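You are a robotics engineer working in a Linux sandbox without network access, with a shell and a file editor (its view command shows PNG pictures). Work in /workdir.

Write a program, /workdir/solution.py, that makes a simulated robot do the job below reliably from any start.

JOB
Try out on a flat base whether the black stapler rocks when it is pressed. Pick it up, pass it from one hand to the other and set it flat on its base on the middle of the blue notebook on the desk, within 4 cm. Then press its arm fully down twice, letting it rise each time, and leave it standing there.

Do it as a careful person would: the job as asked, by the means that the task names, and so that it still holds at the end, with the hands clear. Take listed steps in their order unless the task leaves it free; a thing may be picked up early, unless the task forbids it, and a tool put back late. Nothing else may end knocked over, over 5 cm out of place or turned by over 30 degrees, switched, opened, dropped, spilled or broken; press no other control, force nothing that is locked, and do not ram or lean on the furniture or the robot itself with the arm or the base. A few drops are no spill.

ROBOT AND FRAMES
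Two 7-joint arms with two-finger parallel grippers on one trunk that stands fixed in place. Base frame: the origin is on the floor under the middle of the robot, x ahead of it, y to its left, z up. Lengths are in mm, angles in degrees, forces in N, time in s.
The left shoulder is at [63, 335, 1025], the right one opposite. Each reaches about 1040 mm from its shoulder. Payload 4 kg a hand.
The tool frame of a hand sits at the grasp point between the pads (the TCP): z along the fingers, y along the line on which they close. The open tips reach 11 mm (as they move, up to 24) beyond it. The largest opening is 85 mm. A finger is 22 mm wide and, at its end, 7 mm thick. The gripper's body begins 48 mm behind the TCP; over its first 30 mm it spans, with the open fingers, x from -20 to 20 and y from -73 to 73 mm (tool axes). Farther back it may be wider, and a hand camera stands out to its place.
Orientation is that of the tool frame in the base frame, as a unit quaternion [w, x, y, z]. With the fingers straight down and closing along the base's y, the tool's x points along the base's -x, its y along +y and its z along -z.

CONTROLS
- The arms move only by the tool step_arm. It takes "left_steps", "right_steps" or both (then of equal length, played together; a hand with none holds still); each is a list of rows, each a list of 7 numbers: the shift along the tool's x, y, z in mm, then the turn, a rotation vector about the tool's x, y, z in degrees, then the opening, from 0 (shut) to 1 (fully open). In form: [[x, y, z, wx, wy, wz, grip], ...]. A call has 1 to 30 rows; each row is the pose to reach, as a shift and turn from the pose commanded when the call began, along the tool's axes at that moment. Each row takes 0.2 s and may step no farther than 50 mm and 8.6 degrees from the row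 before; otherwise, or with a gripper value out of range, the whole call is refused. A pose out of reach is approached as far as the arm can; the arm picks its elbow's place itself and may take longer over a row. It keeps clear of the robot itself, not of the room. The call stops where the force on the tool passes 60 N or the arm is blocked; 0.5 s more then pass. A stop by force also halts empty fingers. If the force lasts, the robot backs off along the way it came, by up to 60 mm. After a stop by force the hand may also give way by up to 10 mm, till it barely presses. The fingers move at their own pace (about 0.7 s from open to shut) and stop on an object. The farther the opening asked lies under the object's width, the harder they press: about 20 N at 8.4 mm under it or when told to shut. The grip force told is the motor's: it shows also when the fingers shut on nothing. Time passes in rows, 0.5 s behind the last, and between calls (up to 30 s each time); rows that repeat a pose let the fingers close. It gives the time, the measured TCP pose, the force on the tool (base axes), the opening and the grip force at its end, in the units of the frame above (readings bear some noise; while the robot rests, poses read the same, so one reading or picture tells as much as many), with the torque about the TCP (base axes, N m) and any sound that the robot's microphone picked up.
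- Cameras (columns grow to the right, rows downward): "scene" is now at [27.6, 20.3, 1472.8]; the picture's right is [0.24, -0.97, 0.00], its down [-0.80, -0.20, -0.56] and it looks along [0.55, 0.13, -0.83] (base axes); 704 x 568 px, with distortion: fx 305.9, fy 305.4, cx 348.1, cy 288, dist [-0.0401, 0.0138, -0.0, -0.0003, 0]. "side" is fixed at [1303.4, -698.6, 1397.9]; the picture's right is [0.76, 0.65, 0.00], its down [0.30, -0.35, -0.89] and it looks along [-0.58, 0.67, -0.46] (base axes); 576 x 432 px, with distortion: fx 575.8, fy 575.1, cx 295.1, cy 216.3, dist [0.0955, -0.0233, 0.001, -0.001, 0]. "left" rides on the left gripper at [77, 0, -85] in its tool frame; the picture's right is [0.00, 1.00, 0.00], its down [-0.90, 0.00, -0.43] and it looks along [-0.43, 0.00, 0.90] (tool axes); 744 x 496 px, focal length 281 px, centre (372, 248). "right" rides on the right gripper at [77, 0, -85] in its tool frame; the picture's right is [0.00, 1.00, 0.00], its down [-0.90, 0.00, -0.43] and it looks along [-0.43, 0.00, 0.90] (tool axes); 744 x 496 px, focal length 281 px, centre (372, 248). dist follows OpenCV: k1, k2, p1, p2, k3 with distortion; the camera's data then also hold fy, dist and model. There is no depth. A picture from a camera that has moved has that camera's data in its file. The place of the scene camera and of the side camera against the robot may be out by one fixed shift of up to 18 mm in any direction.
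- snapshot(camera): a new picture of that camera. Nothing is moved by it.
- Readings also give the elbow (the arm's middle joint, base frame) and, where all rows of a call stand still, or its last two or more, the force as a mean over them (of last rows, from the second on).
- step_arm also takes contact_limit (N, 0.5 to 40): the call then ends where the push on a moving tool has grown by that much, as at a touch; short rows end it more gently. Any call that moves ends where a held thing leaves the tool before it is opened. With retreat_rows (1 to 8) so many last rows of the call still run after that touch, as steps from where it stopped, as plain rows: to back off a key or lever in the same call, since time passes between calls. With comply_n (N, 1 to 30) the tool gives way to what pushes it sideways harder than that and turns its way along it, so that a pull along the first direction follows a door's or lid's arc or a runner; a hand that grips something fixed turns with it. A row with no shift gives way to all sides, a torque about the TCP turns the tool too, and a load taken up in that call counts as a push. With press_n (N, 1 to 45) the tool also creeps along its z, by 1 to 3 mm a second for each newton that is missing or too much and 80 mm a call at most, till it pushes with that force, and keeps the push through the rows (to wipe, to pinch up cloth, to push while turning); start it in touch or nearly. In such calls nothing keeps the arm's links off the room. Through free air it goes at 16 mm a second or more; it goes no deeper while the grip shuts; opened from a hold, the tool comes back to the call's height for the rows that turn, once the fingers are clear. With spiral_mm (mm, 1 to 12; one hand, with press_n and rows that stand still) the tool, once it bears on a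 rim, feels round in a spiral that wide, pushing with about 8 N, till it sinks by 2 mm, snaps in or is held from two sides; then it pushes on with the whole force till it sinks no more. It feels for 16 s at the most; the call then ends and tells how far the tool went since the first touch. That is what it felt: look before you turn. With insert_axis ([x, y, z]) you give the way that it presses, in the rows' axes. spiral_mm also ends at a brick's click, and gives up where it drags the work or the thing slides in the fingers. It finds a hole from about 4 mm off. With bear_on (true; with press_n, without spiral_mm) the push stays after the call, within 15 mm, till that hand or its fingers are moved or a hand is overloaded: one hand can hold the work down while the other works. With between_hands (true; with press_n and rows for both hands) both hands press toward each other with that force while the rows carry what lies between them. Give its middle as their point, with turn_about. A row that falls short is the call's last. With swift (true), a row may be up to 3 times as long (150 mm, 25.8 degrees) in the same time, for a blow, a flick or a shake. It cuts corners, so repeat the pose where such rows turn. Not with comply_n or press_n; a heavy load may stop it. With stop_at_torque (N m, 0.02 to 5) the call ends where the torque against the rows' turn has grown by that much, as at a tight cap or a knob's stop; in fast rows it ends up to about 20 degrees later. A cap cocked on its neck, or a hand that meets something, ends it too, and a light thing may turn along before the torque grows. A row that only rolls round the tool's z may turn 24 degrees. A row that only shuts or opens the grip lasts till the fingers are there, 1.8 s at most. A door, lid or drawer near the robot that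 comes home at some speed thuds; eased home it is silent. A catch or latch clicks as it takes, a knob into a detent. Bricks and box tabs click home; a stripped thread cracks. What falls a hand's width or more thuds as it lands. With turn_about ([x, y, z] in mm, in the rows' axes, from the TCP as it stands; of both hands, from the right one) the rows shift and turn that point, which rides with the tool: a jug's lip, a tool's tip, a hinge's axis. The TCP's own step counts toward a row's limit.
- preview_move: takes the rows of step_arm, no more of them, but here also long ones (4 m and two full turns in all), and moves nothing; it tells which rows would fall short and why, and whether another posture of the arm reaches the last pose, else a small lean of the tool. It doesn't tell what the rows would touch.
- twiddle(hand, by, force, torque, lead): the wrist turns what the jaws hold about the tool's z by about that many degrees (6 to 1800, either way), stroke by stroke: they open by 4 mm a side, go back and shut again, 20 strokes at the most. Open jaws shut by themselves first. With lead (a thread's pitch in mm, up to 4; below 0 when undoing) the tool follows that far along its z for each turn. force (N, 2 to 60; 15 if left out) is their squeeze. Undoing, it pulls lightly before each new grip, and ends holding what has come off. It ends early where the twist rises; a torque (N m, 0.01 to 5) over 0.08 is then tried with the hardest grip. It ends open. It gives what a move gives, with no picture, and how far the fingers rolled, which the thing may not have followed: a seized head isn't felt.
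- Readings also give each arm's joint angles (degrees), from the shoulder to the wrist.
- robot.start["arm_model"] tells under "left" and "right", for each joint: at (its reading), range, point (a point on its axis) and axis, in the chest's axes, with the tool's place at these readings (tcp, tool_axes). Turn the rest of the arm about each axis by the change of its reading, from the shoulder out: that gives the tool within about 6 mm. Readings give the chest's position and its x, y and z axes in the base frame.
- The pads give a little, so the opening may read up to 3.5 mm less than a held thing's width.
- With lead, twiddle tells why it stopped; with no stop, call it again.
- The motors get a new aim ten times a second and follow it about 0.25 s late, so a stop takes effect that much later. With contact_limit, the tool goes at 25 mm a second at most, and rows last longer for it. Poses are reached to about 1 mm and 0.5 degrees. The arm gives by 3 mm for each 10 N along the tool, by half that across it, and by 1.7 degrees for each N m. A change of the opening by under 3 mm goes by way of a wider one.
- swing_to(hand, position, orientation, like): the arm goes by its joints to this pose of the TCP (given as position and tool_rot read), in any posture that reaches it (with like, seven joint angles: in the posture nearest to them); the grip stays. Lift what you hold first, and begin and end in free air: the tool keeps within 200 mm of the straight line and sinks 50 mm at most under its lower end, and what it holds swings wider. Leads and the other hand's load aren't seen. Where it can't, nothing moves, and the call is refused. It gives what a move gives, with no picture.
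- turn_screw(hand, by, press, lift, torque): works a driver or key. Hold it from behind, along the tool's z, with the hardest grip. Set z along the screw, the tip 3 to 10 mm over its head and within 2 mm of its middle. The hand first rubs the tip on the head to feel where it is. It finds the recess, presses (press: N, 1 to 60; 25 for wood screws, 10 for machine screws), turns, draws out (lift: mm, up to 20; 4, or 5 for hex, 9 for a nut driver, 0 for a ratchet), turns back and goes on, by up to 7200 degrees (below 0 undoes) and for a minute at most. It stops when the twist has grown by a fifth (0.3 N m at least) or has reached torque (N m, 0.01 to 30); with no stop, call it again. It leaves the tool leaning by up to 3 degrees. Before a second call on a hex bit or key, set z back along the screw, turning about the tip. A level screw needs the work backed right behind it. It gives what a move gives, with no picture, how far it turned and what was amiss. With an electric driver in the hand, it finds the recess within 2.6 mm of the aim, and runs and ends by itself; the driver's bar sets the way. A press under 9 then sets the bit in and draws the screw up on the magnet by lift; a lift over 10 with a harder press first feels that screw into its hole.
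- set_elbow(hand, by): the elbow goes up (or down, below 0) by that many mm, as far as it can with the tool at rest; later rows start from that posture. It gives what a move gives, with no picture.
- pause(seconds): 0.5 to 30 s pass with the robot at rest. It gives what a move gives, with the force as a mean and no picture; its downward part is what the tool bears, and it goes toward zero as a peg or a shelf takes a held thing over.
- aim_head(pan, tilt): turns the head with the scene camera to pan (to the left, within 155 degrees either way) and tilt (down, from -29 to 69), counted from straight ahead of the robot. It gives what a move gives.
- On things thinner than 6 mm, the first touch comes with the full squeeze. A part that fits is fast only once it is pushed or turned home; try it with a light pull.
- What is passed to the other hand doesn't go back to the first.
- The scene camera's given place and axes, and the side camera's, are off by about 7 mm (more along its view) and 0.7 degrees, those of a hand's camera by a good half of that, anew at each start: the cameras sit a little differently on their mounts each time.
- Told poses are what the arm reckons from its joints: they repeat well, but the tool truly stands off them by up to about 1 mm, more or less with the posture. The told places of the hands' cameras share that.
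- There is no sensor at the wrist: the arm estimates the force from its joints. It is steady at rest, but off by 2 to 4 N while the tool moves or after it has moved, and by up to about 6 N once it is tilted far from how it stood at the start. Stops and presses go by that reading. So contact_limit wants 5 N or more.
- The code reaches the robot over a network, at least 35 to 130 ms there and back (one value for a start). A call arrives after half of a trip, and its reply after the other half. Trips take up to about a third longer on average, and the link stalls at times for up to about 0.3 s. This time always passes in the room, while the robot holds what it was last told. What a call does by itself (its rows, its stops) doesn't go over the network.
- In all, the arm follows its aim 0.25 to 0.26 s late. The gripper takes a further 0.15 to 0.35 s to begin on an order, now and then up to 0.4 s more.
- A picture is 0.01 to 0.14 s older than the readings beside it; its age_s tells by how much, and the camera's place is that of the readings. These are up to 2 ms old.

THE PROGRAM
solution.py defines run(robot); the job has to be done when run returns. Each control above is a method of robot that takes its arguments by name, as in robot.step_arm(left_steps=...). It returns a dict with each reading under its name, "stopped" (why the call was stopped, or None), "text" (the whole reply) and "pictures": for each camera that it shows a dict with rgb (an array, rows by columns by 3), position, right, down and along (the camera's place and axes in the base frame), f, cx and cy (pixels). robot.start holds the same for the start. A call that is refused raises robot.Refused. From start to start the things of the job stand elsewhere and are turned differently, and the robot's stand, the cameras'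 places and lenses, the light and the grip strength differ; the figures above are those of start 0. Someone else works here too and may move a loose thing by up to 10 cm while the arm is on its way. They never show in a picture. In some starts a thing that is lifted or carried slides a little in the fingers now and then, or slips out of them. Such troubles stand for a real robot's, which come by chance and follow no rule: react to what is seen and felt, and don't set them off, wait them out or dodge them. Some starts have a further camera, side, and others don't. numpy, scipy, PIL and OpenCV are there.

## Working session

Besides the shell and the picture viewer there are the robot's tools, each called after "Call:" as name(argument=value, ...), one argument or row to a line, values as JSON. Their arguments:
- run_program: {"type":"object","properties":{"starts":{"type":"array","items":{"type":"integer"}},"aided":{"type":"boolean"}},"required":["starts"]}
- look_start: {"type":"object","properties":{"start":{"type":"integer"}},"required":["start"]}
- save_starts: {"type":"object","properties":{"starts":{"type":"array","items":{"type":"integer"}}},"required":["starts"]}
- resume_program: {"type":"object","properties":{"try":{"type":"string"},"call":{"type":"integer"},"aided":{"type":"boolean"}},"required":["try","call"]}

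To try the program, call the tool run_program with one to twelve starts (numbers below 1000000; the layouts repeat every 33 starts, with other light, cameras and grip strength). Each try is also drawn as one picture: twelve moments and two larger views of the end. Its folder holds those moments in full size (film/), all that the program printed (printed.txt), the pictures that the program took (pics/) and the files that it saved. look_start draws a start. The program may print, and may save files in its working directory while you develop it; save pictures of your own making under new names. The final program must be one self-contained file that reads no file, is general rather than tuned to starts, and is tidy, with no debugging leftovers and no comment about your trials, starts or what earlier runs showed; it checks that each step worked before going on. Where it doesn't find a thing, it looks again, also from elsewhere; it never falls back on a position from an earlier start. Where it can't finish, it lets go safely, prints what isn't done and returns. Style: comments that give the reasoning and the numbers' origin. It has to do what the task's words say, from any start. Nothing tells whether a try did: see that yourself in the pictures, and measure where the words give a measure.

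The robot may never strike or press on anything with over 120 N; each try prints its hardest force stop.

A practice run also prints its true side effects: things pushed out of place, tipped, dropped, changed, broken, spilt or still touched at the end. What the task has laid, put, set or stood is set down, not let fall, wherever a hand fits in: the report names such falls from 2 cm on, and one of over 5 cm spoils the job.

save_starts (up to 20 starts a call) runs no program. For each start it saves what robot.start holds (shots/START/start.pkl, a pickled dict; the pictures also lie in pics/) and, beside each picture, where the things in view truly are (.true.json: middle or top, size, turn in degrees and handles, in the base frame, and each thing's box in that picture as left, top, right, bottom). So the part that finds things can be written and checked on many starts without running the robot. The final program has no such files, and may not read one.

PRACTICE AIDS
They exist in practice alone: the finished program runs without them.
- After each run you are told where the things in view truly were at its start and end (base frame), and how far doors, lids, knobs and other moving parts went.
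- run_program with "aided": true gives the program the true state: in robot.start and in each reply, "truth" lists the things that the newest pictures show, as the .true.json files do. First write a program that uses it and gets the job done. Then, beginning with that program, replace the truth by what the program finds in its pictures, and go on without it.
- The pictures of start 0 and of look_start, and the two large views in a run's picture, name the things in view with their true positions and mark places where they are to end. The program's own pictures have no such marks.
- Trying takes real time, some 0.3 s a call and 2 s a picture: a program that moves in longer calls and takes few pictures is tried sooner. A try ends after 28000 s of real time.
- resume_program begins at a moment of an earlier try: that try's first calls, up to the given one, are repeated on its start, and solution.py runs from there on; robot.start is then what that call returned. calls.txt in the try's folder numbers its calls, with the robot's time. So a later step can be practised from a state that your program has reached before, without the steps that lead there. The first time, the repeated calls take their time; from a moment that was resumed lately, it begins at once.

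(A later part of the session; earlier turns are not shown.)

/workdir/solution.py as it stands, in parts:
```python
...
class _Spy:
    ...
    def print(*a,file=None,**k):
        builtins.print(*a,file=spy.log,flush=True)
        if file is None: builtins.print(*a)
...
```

Call:
run_program(
  starts=[407,408,409,410,411,412,413,414,415,416,417],
)

```text
start 407: the program ran to its end; ended at 146 s after 88 calls; force stops 0; side effects: none; picture: runs/027_start407/film.png
truly, at the start (base frame, mm): stapler middle [797.0, 146.0, 776.0], turned 2.0 degrees; notebook middle [688.0, -111.0, 766.0], turned -162.0 degrees; stapler arm middle [798.0, 146.0, 801.0], turned to -0.0 degrees (shut 0.0, open 9.0)
truly, at the end (base frame, mm): stapler middle [687.0, -109.0, 789.0], turned -120.0 degrees; notebook middle [688.0, -111.0, 766.0], turned -162.0 degrees; stapler arm middle [687.0, -110.0, 814.0], turned to -0.0 degrees (shut 0.0, open 9.0)
truly, parts that move: stapler arm turns from 0 (shut) to 9 (open) degrees: -0 at the start, -0 to 9 on the way, -0 at the end; rear wheel turns from 0 (shut) to 360 (open) degrees: 0 at the start, 0 to 0 on the way, 0 at the end; front wheel turns from 0 (shut) to 360 (open) degrees: 0 at the start, 0 to 0 on the way, 0 at the end
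Done: the stapler stands 2 mm from the notebook's middle, and wasn't seen to rock when pressed.
elbow 445 low scores [0.56, 0.56, 0.58]

start 408: the program ran to its end; ended at 199 s after 113 calls; force stops 0; side effects: none; picture: runs/027_start408/film.png
truly, at the start (base frame, mm): stapler middle [684.0, 328.0, 776.0], turned 82.0 degrees; notebook middle [726.0, -25.0, 766.0], turned 22.0 degrees; stapler arm middle [684.0, 329.0, 801.0], turned to -0.0 degrees (shut 0.0, open 9.0); rear wheel middle [893.0, 460.0, 766.0], turned to 0.0 degrees (shut 0.0, open 360.0); toy car middle [900.0, 440.0, 773.0], turned -70.0 degrees; front wheel middle [907.0, 420.0, 766.0], turned to 0.0 degrees (shut 0.0, open 360.0)
truly, at the end (base frame, mm): stapler middle [730.0, -24.0, 789.0], turned -119.0 degrees; notebook middle [726.0, -25.0, 766.0], turned 22.0 degrees; stapler arm middle [729.0, -25.0, 814.0], turned to -0.0 degrees (shut 0.0, open 9.0)
truly, parts that move: stapler arm turns from 0 (shut) to 9 (open) degrees: -0 at the start, -0 to 9 on the way, -0 at the end; rear wheel turns from 0 (shut) to 360 (open) degrees: 0 at the start, 0 to 0 on the way, 0 at the end; front wheel turns from 0 (shut) to 360 (open) degrees: 0 at the start, 0 to 0 on the way, 0 at the end
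Setback: the stapler is no longer where it was.
Done: the stapler stands 2 mm from the notebook's middle, and wasn't seen to rock when pressed.
elbow 494 low scores [0.15, 0.38, 0.41]

start 409: the program ran to its end; ended at 155 s after 90 calls; force stops 0; side effects: none; picture: runs/027_start409/film.png
truly, at the start (base frame, mm): stapler middle [769.0, 45.0, 776.0], turned -140.0 degrees; notebook middle [735.0, -204.0, 766.0], turned -123.0 degrees; stapler arm middle [768.0, 44.0, 801.0], turned to -0.0 degrees (shut 0.0, open 9.0)
truly, at the end (base frame, mm): stapler middle [736.0, -206.0, 789.0], turned 45.0 degrees; notebook middle [735.0, -204.0, 766.0], turned -123.0 degrees; stapler arm middle [737.0, -205.0, 814.0], turned to -0.0 degrees (shut 0.0, open 9.0)
truly, parts that move: stapler arm turns from 0 (shut) to 9 (open) degrees: -0 at the start, -0 to 9 on the way, -0 at the end; front wheel turns from 0 (shut) to 360 (open) degrees: 0 at the start, 0 to 0 on the way, 0 at the end; rear wheel turns from 0 (shut) to 360 (open) degrees: 0 at the start, 0 to 0 on the way, 0 at the end
Done: the stapler stands 3 mm from the notebook's middle, and wasn't seen to rock when pressed.
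elbow 397 low scores [0.5, 0.53, 0.55]

start 410: the program ran to its end; ended at 149 s after 90 calls; force stops 0; side effects: none; picture: runs/027_start410/film.png
truly, at the start (base frame, mm): stapler middle [727.0, 78.0, 776.0], turned 10.0 degrees; notebook middle [724.0, -105.0, 766.0], turned 87.0 degrees; stapler arm middle [728.0, 78.0, 801.0], turned to -0.0 degrees (shut 0.0, open 9.0)
truly, at the end (base frame, mm): stapler middle [726.0, -100.0, 789.0], turned -119.0 degrees; notebook middle [724.0, -105.0, 766.0], turned 87.0 degrees; stapler arm middle [725.0, -101.0, 814.0], turned to -0.0 degrees (shut 0.0, open 9.0)
truly, parts that move: stapler arm turns from 0 (shut) to 9 (open) degrees: -0 at the start, -0 to 9 on the way, -0 at the end; rear wheel turns from 0 (shut) to 360 (open) degrees: 0 at the start, 0 to 0 on the way, 0 at the end; front wheel turns from 0 (shut) to 360 (open) degrees: 0 at the start, 0 to 0 on the way, 0 at the end
Done: the stapler stands 7 mm from the notebook's middle, and wasn't seen to rock when pressed.
elbow 437 low scores [0.54, 0.55, 0.57]

start 411: the program ran to its end; ended at 155 s after 89 calls; force stops 0; side effects: none; picture: runs/027_start411/film.png
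truly, at the start (base frame, mm): stapler middle [804.0, 247.0, 776.0], turned -120.0 degrees; notebook middle [918.0, -125.0, 766.0], turned 52.0 degrees; stapler arm middle [803.0, 246.0, 801.0], turned to -0.0 degrees (shut 0.0, open 9.0)
truly, at the end (base frame, mm): stapler middle [921.0, -123.0, 789.0], turned 55.0 degrees; notebook middle [918.0, -125.0, 766.0], turned 52.0 degrees; stapler arm middle [922.0, -122.0, 814.0], turned to -0.0 degrees (shut 0.0, open 9.0)
truly, parts that move: stapler arm turns from 0 (shut) to 9 (open) degrees: -0 at the start, -0 to 9 on the way, -0 at the end; front wheel turns from 0 (shut) to 360 (open) degrees: 0 at the start, 0 to 0 on the way, 0 at the end; rear wheel turns from 0 (shut) to 360 (open) degrees: 0 at the start, 0 to 0 on the way, 0 at the end; right hutch drawer slides from 0 (shut) to 150 (open) mm: 0 at the start, 0 to 0 on the way, 0 at the end
Done: the stapler stands 3 mm from the notebook's middle, and wasn't seen to rock when pressed.
elbow 379 low scores [0.4, 0.46, 0.5]

start 412: the program ran to its end; ended at 187 s after 114 calls; force stops 0; side effects: none; picture: runs/027_start412/film.png
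truly, at the start (base frame, mm): stapler middle [786.0, 222.0, 776.0], turned -109.0 degrees; notebook middle [850.0, -174.0, 766.0], turned 19.0 degrees; stapler arm middle [786.0, 221.0, 801.0], turned to -0.0 degrees (shut 0.0, open 9.0)
truly, at the end (base frame, mm): stapler middle [854.0, -173.0, 789.0], turned -130.0 degrees; notebook middle [850.0, -174.0, 766.0], turned 19.0 degrees; stapler arm middle [854.0, -174.0, 814.0], turned to -0.0 degrees (shut 0.0, open 9.0)
truly, parts that move: stapler arm turns from 0 (shut) to 9 (open) degrees: -0 at the start, -0 to 9 on the way, -0 at the end; front wheel turns from 0 (shut) to 360 (open) degrees: 0 at the start, 0 to 0 on the way, 0 at the end; rear wheel turns from 0 (shut) to 360 (open) degrees: 0 at the start, 0 to 0 on the way, 0 at the end
Setback: the stapler slipped out of the fingers.
Done: the stapler stands 3 mm from the notebook's middle, and wasn't seen to rock when pressed.
elbow 479 low scores [0.38, 0.4, 0.45]

start 413: the program ran to its end; ended at 146 s after 88 calls; force stops 0; side effects: none; picture: runs/027_start413/film.png
truly, at the start (base frame, mm): stapler middle [633.0, 160.0, 776.0], turned 48.0 degrees; notebook middle [702.0, -52.0, 766.0], turned 1.0 degrees; stapler arm middle [634.0, 161.0, 801.0], turned to -0.0 degrees (shut 0.0, open 9.0)
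truly, at the end (base frame, mm): stapler middle [706.0, -49.0, 789.0], turned 60.0 degrees; notebook middle [702.0, -52.0, 766.0], turned 2.0 degrees; stapler arm middle [707.0, -48.0, 814.0], turned to -0.0 degrees (shut 0.0, open 9.0)
truly, parts that move: stapler arm turns from 0 (shut) to 9 (open) degrees: -0 at the start, -0 to 9 on the way, -0 at the end; front wheel turns from 0 (shut) to 360 (open) degrees: 0 at the start, 0 to 0 on the way, 0 at the end; rear wheel turns from 0 (shut) to 360 (open) degrees: 0 at the start, 0 to 0 on the way, 0 at the end
Done: the stapler stands 4 mm from the notebook's middle, and wasn't seen to rock when pressed.
elbow 414 low scores [0.49, 0.5, 0.51]

start 414: the program ran to its end; ended at 147 s after 90 calls; force stops 0; side effects: none; picture: runs/027_start414/film.png
truly, at the start (base frame, mm): stapler middle [827.0, 314.0, 776.0], turned -178.0 degrees; notebook middle [928.0, -83.0, 766.0], turned 99.0 degrees; stapler arm middle [826.0, 314.0, 801.0], turned to -0.0 degrees (shut 0.0, open 9.0)
truly, at the end (base frame, mm): stapler middle [930.0, -78.0, 789.0], turned 50.0 degrees; notebook middle [928.0, -83.0, 766.0], turned 99.0 degrees; stapler arm middle [931.0, -77.0, 814.0], turned to -0.0 degrees (shut 0.0, open 9.0)
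truly, parts that move: stapler arm turns from 0 (shut) to 9 (open) degrees: -0 at the start, -0 to 9 on the way, -0 at the end; rear wheel turns from 0 (shut) to 360 (open) degrees: 0 at the start, 0 to 0 on the way, 0 at the end; front wheel turns from 0 (shut) to 360 (open) degrees: 0 at the start, 0 to 0 on the way, 0 at the end; right hutch drawer slides from 0 (shut) to 150 (open) mm: 0 at the start, 0 to 0 on the way, 0 at the end
Done: the stapler stands 5 mm from the notebook's middle, and wasn't seen to rock when pressed.
elbow 412 low scores [0.36, 0.44, 0.45]

start 415: the program ran to its end; ended at 141 s after 87 calls; force stops 0; side effects: none; picture: runs/027_start415/film.png
truly, at the start (base frame, mm): stapler middle [819.0, 188.0, 776.0], turned 173.0 degrees; notebook middle [742.0, -124.0, 766.0], turned 173.0 degrees; stapler arm middle [818.0, 188.0, 801.0], turned to -0.0 degrees (shut 0.0, open 9.0)
truly, at the end (base frame, mm): stapler middle [742.0, -122.0, 789.0], turned 60.0 degrees; notebook middle [742.0, -124.0, 766.0], turned 173.0 degrees; stapler arm middle [743.0, -121.0, 814.0], turned to -0.0 degrees (shut 0.0, open 9.0)
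truly, parts that move: stapler arm turns from 0 (shut) to 9 (open) degrees: -0 at the start, -0 to 9 on the way, -0 at the end; front wheel turns from 0 (shut) to 360 (open) degrees: 0 at the start, 0 to 0 on the way, 0 at the end; rear wheel turns from 0 (shut) to 360 (open) degrees: 0 at the start, 0 to 0 on the way, 0 at the end
Done: the stapler stands 4 mm from the notebook's middle, and wasn't seen to rock when pressed.
elbow 455 low scores [0.51, 0.51, 0.53]

start 416: the program ran to its end; ended at 143 s after 87 calls; force stops 0; side effects: none; picture: runs/027_start416/film.png
truly, at the start (base frame, mm): stapler middle [847.0, 294.0, 776.0], turned -176.0 degrees; notebook middle [719.0, -217.0, 766.0], turned -163.0 degrees; stapler arm middle [846.0, 294.0, 801.0], turned to -0.0 degrees (shut 0.0, open 9.0)
truly, at the end (base frame, mm): stapler middle [719.0, -217.0, 789.0], turned 45.0 degrees; notebook middle [719.0, -217.0, 766.0], turned -163.0 degrees; stapler arm middle [720.0, -216.0, 814.0], turned to -0.0 degrees (shut 0.0, open 9.0)
truly, parts that move: stapler arm turns from 0 (shut) to 9 (open) degrees: -0 at the start, -0 to 9 on the way, -0 at the end; front wheel turns from 0 (shut) to 360 (open) degrees: 0 at the start, 0 to 0 on the way, 0 at the end; rear wheel turns from 0 (shut) to 360 (open) degrees: 0 at the start, 0 to 0 on the way, 0 at the end
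Done: the stapler stands 3 mm from the notebook's middle, and wasn't seen to rock when pressed.
elbow 486 low scores [0.47, 0.49, 0.53]

start 417: the program ran to its end; ended at 256 s after 149 calls; force stops 0; side effects: none; picture: runs/027_start417/film.png
truly, at the start (base frame, mm): stapler middle [830.0, 74.0, 776.0], turned 93.0 degrees; notebook middle [788.0, -323.0, 766.0], turned -152.0 degrees; stapler arm middle [830.0, 75.0, 801.0], turned to -0.0 degrees (shut 0.0, open 9.0)
truly, at the end (base frame, mm): stapler middle [785.0, -325.0, 789.0], turned 25.0 degrees; notebook middle [788.0, -323.0, 766.0], turned -152.0 degrees; stapler arm middle [787.0, -325.0, 814.0], turned to -0.0 degrees (shut 0.0, open 9.0)
truly, parts that move: stapler arm turns from 0 (shut) to 9 (open) degrees: -0 at the start, -0 to 9 on the way, -0 at the end; front wheel turns from 0 (shut) to 360 (open) degrees: 0 at the start, 0 to 0 on the way, 0 at the end; rear wheel turns from 0 (shut) to 360 (open) degrees: 0 at the start, 0 to 0 on the way, 0 at the end
Setback: the stapler slipped out of the fingers.
Setback: the stapler has moved.
Setback: the stapler slipped out of the fingers.
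Done: the stapler stands 4 mm from the notebook's middle, and wasn't seen to rock when pressed.
elbow 500 low scores [0.45, 0.46, 0.47]
```

```bash
cd /workdir && cat build.sh && ./build.sh && wc solution.py && grep -n -i -E "development wrapper|pickle|open\(|imwrite|truth|trial|start [0-9]" solution.py; python3 -c "import ast;ast.parse(open('/workdir/solution.py').read());print('ok')"
```

```text
#!/bin/sh
# build.sh [extra files]: solution.py from src/ plus extras
cd /workdir; cat src/[0-9]*.py > final.py; cat final.py "$@" > solution.py; cp final.py vis.py; python -c "import solution"
  921  5801 44209 solution.py
ok
```

```bash
cd /workdir && sed -n 1,420p solution.py
```

```text
"""Try out on the blue notebook whether the black stapler rocks when it is pressed.

One hand picks the stapler up by one end of its cap and passes it to the other, which
stands it on the notebook's middle and presses its arm to the stop twice. Both things are
found, and followed from step to step, in the pictures of the two hand cameras. Where a
step doesn't work, the hands back off, look at the desk afresh and do what is left.

Lengths are in mm, angles in degrees, and poses are 4x4 matrices in the base frame.
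"""
import itertools
from collections import namedtuple

import cv2
import numpy as np
from numpy.linalg import inv, norm
from scipy.spatial.transform import Rotation

SIDE = {"left": 1, "right": -1}
OTHER = {"left": "right", "right": "left"}


# ------------------------------------------------------------------- geometry

def frame(x=0, y=0, z=0, heading=0, roll=0, pitch=0):
    """A 4x4 pose, turned about z, x and y in that order. Arrays give a stack."""
    v = np.stack(np.broadcast_arrays(x, y, z, heading, roll, pitch), -1).astype(float)
    turn = Rotation.from_euler("ZXY", v[..., 3:].reshape(-1, 3), degrees=True)
    pose = np.zeros(v.shape[:-1] + (4, 4))
    pose[..., :3, :3] = turn.as_matrix().reshape(v.shape[:-1] + (3, 3))
    pose[..., :3, 3] = v[..., :3]
    pose[..., 3, 3] = 1
    return pose


def numbers(pose):
    """The six numbers that frame() makes this pose from."""
    return np.r_[pose[:3, 3], Rotation.from_matrix(pose[:3, :3]).as_euler("ZXY", degrees=True)]


def step_between(start, end):
    """Shift and rotation vector from one pose to another, in the axes of the first."""
    step = inv(start) @ end
    return np.r_[step[:3, 3], Rotation.from_matrix(step[:3, :3]).as_rotvec(degrees=True)]


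def near(a, b, mm, degrees):
    step = step_between(a, b)
    return norm(step[:3]) < mm and norm(step[3:]) < degrees


def placed(pose, points):
    return np.asarray(points) @ pose[:3, :3].T + pose[:3, 3]


def raised(pose, mm):
    return frame(z=mm) @ pose


def backed(tool, mm):
    return tool @ frame(z=-mm)


def tilt(pose):
    return np.degrees(np.arccos(np.clip(pose[..., 2, 2], -1, 1)))


def unit(v):
    return v / norm(v, axis=-1, keepdims=True)


def over(value, limit):
    return np.maximum(value - limit, 0)


def grid(*axes):
    return [a.ravel() for a in np.meshgrid(*axes, indexing="ij")]


# --------------------------------------------------------------------- shapes
# A shape has convex parts, given by their corners, that make its outline, and opaque ones
# that hide some of it. Its sign is 1 where it is darker or greyer than what is round it,
# -1 where it is more coloured, and 0 where that varies. The sizes are those of the things
# themselves, and of the hand as its maker describes it.

Shape = namedtuple("Shape", "parts opaque sign")


def box(xs, ys, zs):
    return np.array(list(itertools.product(xs, ys, zs)), float)


def bar(sections):
    """A flat-bottomed bar with rounded shoulders, from (x, half width, bottom, top)."""
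    angle = np.radians(np.arange(0, 181, 15))
    c, s = (np.sign(v) * np.abs(v) ** 0.53 for v in (np.cos(angle), np.sin(angle)))
    return np.vstack([np.c_[x + 0 * c, half * c, low + (top - low) * s]
                      for x, half, low, top in sections])


DESK = 760           # height of the desk top
NOTEBOOK_TOP = 13    # thickness of the notebook
COVER = (75, 105)    # half its width and length
NOTEBOOK = Shape([box(*np.outer(COVER, (-1, 1)), [NOTEBOOK_TOP])], [], -1)

# The stapler's origin lies under the middle of its base, and x points to its hinge.
FLANK = 19   # half its width
CAP = [(-67, 6.7, 47.3, 54), (-65.8, 12.2, 47.3, 54), (-58.4, 16.2, 46.8, 55.5), (-40, 17.6, 46.2, 56.6),
       (-15, 18, 44.2, 56.8), (12, 18, 40, 53.7), (42, 17.6, 35, 47.3), (69, 16.3, 28.6, 40.8)]
BASE = [(-74, 8, 0, 6), (-72, 14.5, 0, 8), (-64, FLANK, 0, 8),
        (64, FLANK, 0, 8), (72, 14.5, 0, 8), (74, 8, 0, 6)]
HINGE = frame(58, 0, 24)


def stapler_shape(arm_turn):
    arm = HINGE @ frame(pitch=-arm_turn) @ inv(HINGE)
    parts = [bar(BASE), box((38, 64), (-17.5, 17.5), (8, 32)), placed(arm, bar(CAP))]
    # The magazine is chrome: it hides what lies behind it, but has no steady outline.
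    magazine = np.vstack([box([-67], (-10, 10), (34, 46)), box([45], (-10, 10), (20, 32))])
    return Shape(parts, parts + [placed(arm, magazine)], 1)


STAPLER, PRESSED_STAPLER = stapler_shape(0), stapler_shape(9)   # its arm travels 9 degrees

# What a hand's camera sees of its fully open pads: the inner faces and the light sides.
PADS = Shape([box((-9.7, 9.7), [s * 42.1], (-26.7, 9.7)) for s in (-1, 1)]
             + [box([9.4], (s * 45, s * 50.5), (-26.7, 9.7)) for s in (-1, 1)], [], 0)


def tip_reach(width):
    """How far the fingertips stand beyond the TCP: they swing forward as they close."""
    return np.interp(width, (0, 34, 60, 85), (24, 22.5, 18.5, 11))


def hand_parts(width):
    """What a hand hides from the cameras, as convex parts in its tool frame."""
    tip, half = tip_reach(width), width / 2
    parts = [box((-20, 20), (-42, 42), (-95, -55)),      # palm
             box((-39, 39), (-39, 39), (-350, -92)),     # body and wrist
             box((38, 102), (-15, 15), (-120, -78)),     # camera on its bracket
             box((36, 88), (-43, 43), (-158, -133)),     # housing behind the camera
             box((-56, -33), (-15, 15), (-115, -76))]    # box opposite the camera
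    for s in (-1, 1):
        parts.append(box((-11, 11), (s * half, s * (half + 14)), (tip - 40, tip)))
        parts.append(np.vstack([box((-13, 13), (s * (half + 3), s * (half + 27)), [tip - 42]),
                                box((-20, 20), (s * 5, s * 70), (-85, -62))]))
    return parts


# --------------------------------------------------------------------- vision
# Things are found by laying their outline on the edges of the hand cameras' pictures.
# Places and directions in a picture are complex numbers: column + 1j * row.

def edge_field(rgb, blur):
    """Two measures of the edge at each pixel, both of length 1 on a clear edge's crest.

    The first points from dark grey to light or coloured. The second is a squared slope,
    which has no sign, and so still holds where gloss lights up the stapler's rim.
    """
    # Differences of logarithms depend neither on the light nor on the colour cast.
    red, green, blue = cv2.split(np.log(rgb.astype(np.float32) + 12))
    window = np.ones((2 * round(2 * blur) + 1,) * 2)
    grain = 0.04 / blur   # slopes under 4 % a pixel are wood grain or sensor noise

    def slope(channel):
        down, right = np.gradient(cv2.GaussianBlur(channel, (0, 0), blur))
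        return right + 1j * down

    # Colour counts several times over: the blue cover is hardly lighter than the stapler.
    signed = slope(green + 3.5 * np.abs(red - blue))
    signed /= np.hypot(cv2.dilate(np.abs(signed), window), grain)
    squared = slope(green) ** 2 + slope(2 * (red - blue)) ** 2
    squared /= cv2.dilate(np.abs(squared), window) + grain ** 2
    return np.dstack([signed.real, signed.imag, squared.real, squared.imag])


def agreement(field, at, normals, sign):
    """1 where an edge of that sign crosses the normal; 0 on average elsewhere."""
    edge, n = pixels(field, at), normals.astype(np.complex64)
    signed = edge[..., 0] * n.real + edge[..., 1] * n.imag
    squared = edge[..., 2] * (n * n).real + edge[..., 3] * (n * n).imag
    return (sign * signed * np.abs(signed) + squared) / 2


def pixels(image, at):
    """The image's values at these places, and 0 outside it."""
    where = np.ascontiguousarray(at, np.complex64).view(np.float32).reshape(len(at), -1, 2)
    return cv2.remap(image, where, None, cv2.INTER_LINEAR).reshape(at.shape + image.shape[2:])


class View:
    """One picture with its camera. What the robot's own parts cover is left out."""

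    def __init__(self, picture, mount, robot_parts):
        told = frame(*picture["position"])
        told[:3, :3] = np.c_[picture["right"], picture["down"], picture["along"]]
        self.pose = told @ mount
        self.f, self.centre = float(picture["f"]), complex(picture["cx"], picture["cy"])
        self.rgb = picture["rgb"]
        self.shown = 1 - cv2.dilate(self.cover(robot_parts), np.ones((9, 9)))
        # The soft edges are wide enough not to slip through the meshes of a search.
        self.edges, self.soft_edges = (edge_field(self.rgb, blur) * self.shown[..., None]
                                       for blur in (1.2, 2.5))

    def project(self, points, shifts=(0, 0, 0)):
        p, s = ((v @ self.pose[:3, :3]).astype(np.float32) for v in (points - self.pose[:3, 3], shifts))
        scale = self.f / np.maximum(p[..., 2] + s[..., 2], 5)
        return self.centre + ((p[..., 0] + 1j * p[..., 1]) + (s[..., 0] + 1j * s[..., 1])) * scale

    def cover(self, parts):
        mask = np.zeros(self.rgb.shape[:2], np.uint8)
        for part in parts:
            if placed(inv(self.pose), part)[:, 2].mean() > 25:   # else it is behind the lens
                at = self.project(part).round()
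                cv2.fillConvexPoly(mask, cv2.convexHull(np.c_[at.real, at.imag].astype(np.int32)), 1)
        return mask

    def outline(self, shape, pose):
        """Points on the shape's outline, and its outward normals in the picture."""
        points, normals = [], []
        for part in (placed(pose, p) for p in shape.parts):
            at = self.project(part)
            ring = cv2.convexHull(np.c_[at.real, at.imag].astype(np.float32), returnPoints=False)
            ring = np.append(ring, ring[0])
            sides = np.diff(at[ring])
            # A third of the points go to the bends, as only these fix a bar lengthwise.
            bends = np.abs(np.angle(sides / np.roll(sides, 1))) / (2 * np.pi)
            length = np.r_[0, np.cumsum(np.abs(sides) + bends * np.abs(sides).sum() / 2)]
            marks = np.arange(1, length[-1], max(3, length[-1] / 120))
            index = np.interp(marks, length, np.arange(len(ring)))
            k, share = index.astype(int), index[:, None] % 1
            points.append(part[ring[k]] * (1 - share) + part[ring[k + 1]] * share)
            normals.append(-1j * sides[k] / np.abs(sides[k]))
        points, normals = np.vstack(points), np.concatenate(normals)
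        own = self.cover([placed(pose, p) for p in shape.opaque])
        keep = pixels(own, self.project(points) + 2 * normals) == 0
        return points[keep], normals[keep]


def search(views, shape, guesses, shifts, keep):
    """Slide each guess over the shifts, and keep those that lie best on the soft edges.

    The cameras disagree by a few pixels, so each picks on its own as well as all together.
    """
    scores, best = [], []
    for guess in guesses:
        each = []
        for view in views:
            points, normals = (v[::3] for v in view.outline(shape, guess))
            at = view.project(points, shifts[:, None])
            each.append(agreement(view.soft_edges, at, normals, shape.sign).mean(1))
        each.append(sum(each))
        scores.append(np.max(each, 1))
        best.append(np.argmax(each, 1))
    chosen = {(k, best[k][judge]) for judge, column in enumerate(np.transpose(scores))
              for k in np.argsort(-column)[:keep]}
    return [frame(*shifts[shift]) @ guesses[k] for k, shift in chosen]


def fit(views, shape, guess, doubt):
    """Pull the outline onto ever nearer edges by least squares; gives (score, pose).

    doubt tells how far each of the guess's six numbers may be off. The score is about
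    the share of the visible outline that lies on an edge.
    """
    pose, nudges = guess, frame(*np.eye(6))
    # Each picture may also slide by 2 pixels or so, for the error in its camera's aim.
    slides = np.zeros(len(views), complex)
    doubt = np.r_[doubt, [2, 2] * len(views)]
    for reach in (5, 4, 3, 2, 2, 1.5, 1.5, 1.5):   # pixels
        slopes, scores = [np.diag(1 / doubt)], []
        gaps = [np.r_[numbers(inv(pose) @ guess), -slides.view(float)] / doubt]
        offsets = np.arange(-np.ceil(2.5 * reach), np.ceil(2.5 * reach) + 1)
        for view, slide, own in zip(views, slides, np.eye(len(views))):
            points, normals = view.outline(shape, pose)
            at, across = view.project(points)[:, None], normals[:, None]
            shown = pixels(view.shown, at)
            match = agreement(view.edges, at + slide + across * offsets, across, shape.sign)
            belief = shown * over(match, 0) ** 2 * np.exp(-0.5 * (offsets / reach) ** 2)
            belief *= np.abs(offsets - offsets[belief.argmax(1), None]) <= 1
            scores.append(match[:, offsets == 0][shown > 0])
            weight = np.sqrt(belief.max(1)) / (1.5 * reach)
            nudged = np.stack([view.project(placed(n, points)) for n in pose @ nudges @ inv(pose)], 1)
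            by_pose, by_slide = ((nudged - at) / across).real, (across * own).view(float)
            slopes.append(np.c_[by_pose, by_slide] * weight[:, None])
            gaps.append(belief @ offsets / (belief.sum(1) + 1e-9) * weight)
        step = np.linalg.lstsq(np.vstack(slopes), np.concatenate(gaps), rcond=None)[0]
        pose, slides = pose @ frame(*step[:6]), slides + step[6:].view(complex)
    scores = np.concatenate(scores)
    return scores.sum() / (len(scores) + 20), pose


def best_fit(views, shape, guesses, shifts, doubt, keep=3):
    fits = [fit(views, shape, pose, doubt) for pose in search(views, shape, guesses, shifts, keep)]
    return max(fits, key=lambda f: f[0])


def square(reach, step):
    """Level shifts of up to reach to each side."""
    span = np.arange(-reach, reach + 1, step)
    return box(span, span, [0])


def camera_mount(picture, tool):
    """How a hand's camera sits off its told place, from where it sees the open pads."""
    view = View(picture, np.eye(4), [])
    guesses = tool @ frame(*grid(*[(-8, 0, 8)] * 3))
    shifts = box(*[np.arange(-3.5, 4)] * 3) @ tool[:3, :3].T
    _, seen = best_fit([view], PADS, guesses, shifts, (4, 4, 4, 0.05, 0.05, 0.05))
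    return inv(view.pose) @ tool @ inv(seen) @ view.pose


# ------------------------------------------------------------- finding things

# An outline scores 0.4 to 0.7 on its own thing in the open, and about 0.3 at best on others.
FOUND = 0.35
FOLLOWED = 0.27   # enough where the stapler is expected: hands and their shadows cost some
IN_HAND = 0.2     # enough where the fingers feel it too

FLAT = (8, 8, 1, 8, 0.5, 0.5)    # doubts for a thing that rests flat on a known surface,
FLANKED = (4, 1, 4, 1, 1.5, 5)   # for one whose flank bears on the pads or on the desk,
ROCKING = (2, 2, 1, 1, 3, 3)     # for one that keeps its place, but may tilt,
FREE = (8, 8, 8, 8, 5, 5)        # and for one that may be anyhow

# The middles of the 200 mm cells that cover what the arms reach of the desk.
DESK_CELLS = frame(*grid((550, 750, 950), range(-450, 551, 200), [DESK]))


def fits_in_cells(views, shape, cells, poses, doubt, keep):
    """The most promising fits of the shape, in any of these poses, anywhere in the cells."""
    guesses = (cells[..., None, :, :] @ poses).reshape(-1, 4, 4)
    promising = search(views, shape, guesses, square(100, 5), keep)
    return [fit(views, shape, pose, doubt) for pose in promising]


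def blue_share(views, notebook):
    """How much of the cover's visible part has over 1.3 times as much blue as red."""
    cover = placed(raised(notebook, NOTEBOOK_TOP), square(60, 10))
    blue = []
    for view in views:
        at = view.project(cover)
        rgb = pixels(view.rgb, at)[pixels(view.shown, at) > 0]
        blue.extend(rgb[:, 2] > 1.3 * rgb[:, 0])
    return sum(blue) / (len(blue) + 1)


def find_notebook(views):
    fits = fits_in_cells(views, NOTEBOOK, DESK_CELLS, frame(heading=range(0, 180, 6)), FLAT, 6)
    score, pose = max(fits, key=lambda f: f[0] * blue_share(views, f[1]))
    return pose if score > FOUND and blue_share(views, pose) > 0.4 else None


def over_notebook(notebook, points, margin=0):
    return (np.abs(placed(inv(notebook), points)[..., :2]) - margin < COVER).all(-1)


def lying(stapler):
    return tilt(stapler) > 45


def find_stapler(views, notebook):
    """Search the desk and the notebook for the stapler, standing or lying on either side."""
    def weighed(score, pose):   # a dark gap can pass for it in one camera, but hardly in both
        corners = placed(pose, np.vstack(STAPLER.parts))
        in_sight = np.mean([pixels(view.shown, view.project(corners)) for view in views])
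        return score * (0.5 + 0.5 * in_sight)

    headings, fits = range(0, 360, 10), []
    postures = (frame(heading=headings), FLAT), (frame(0, 0, FLANK, *grid(headings, (-90, 90))), FLANKED)
    for poses, doubt in postures:
        on_desk = fits_in_cells(views, STAPLER, DESK_CELLS, poses, doubt, 8)
        on_cover = fits_in_cells(views, STAPLER, raised(notebook, NOTEBOOK_TOP), poses, doubt, 2)
        # Height is seen poorly, so what lies under a fit decides which height is right.
        fits += [f for f in on_desk if not over_notebook(notebook, f[1][:3, 3])]
        fits += [f for f in on_cover if over_notebook(notebook, f[1][:3, 3], margin=20)]
    _, pose = max(fits, key=lambda f: weighed(*f))
    score, pose = follow(views, pose, held=False)
    return pose if weighed(score, pose) > FOUND else None


def follow(views, expected, held):
    """Fit the stapler near where it is expected; gives (score, pose).

    A fit that may also tilt it, as on an edge or twisted in the fingers, has more ways
    to please the picture, so it has to be a tenth better to be believed.
    """
    cap = frame(z=45)   # the cap makes most of the outline, so the guesses turn about it

    def tried(shifts, turns, doubt):
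        guesses = expected @ cap @ frame(0, 0, 0, *grid(*turns)) @ inv(cap)
        return best_fit(views, STAPLER, guesses, box(*shifts) @ expected[:3, :3].T, doubt)

    # The flanks match even where it has moved lengthwise, so that way is searched farther.
    lengthwise, span, rolls = range(-100, 101, 2), range(-14, 15, 2), range(-24, 25, 8)
    if held or lying(expected):
        plain = tried((lengthwise, (-1, 0, 1), span), ([0], [0], range(-21, 22, 3)), FLANKED)
        tilted = tried((span, (-1, 0, 1), span), ([0], rolls, range(-20, 21, 5)), FREE)
    else:
        plain = tried((lengthwise, span, [0]), (range(-9, 10, 3), [0], [0]), FLAT)
        tilted = tried((span, span, range(-10, 11, 5)), ((-4, 0, 4), rolls, range(-8, 9, 4)), FREE)
    return tilted if tilted[0] > 1.1 * plain[0] else plain


# ------------------------------------------------------------------ the robot

DOWN = np.diag([1.0, -1, -1, 1])   # the tool with its fingers down and its camera ahead
UPPER_ARM, FOREARM, HAND = 420.8, 314.3, 309.5   # lengths, from the arm model
WIDE, OPEN, SHUT = 85, 75, 0       # openings; OPEN leaves 20 mm on each side of the cap
EASY_POSTURE = [0, 10, 0, 100, 0, 45, 0]   # elbow up, wrist bent down, nothing twisted


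class Setback(Exception):
    """A step didn't work; another attempt may."""


class Rig:
    """The robot's controls in terms of poses."""

    def __init__(self, robot):
        self.robot, self.now = robot, robot.start
        self.opening = dict.fromkeys(SIDE, WIDE)
```

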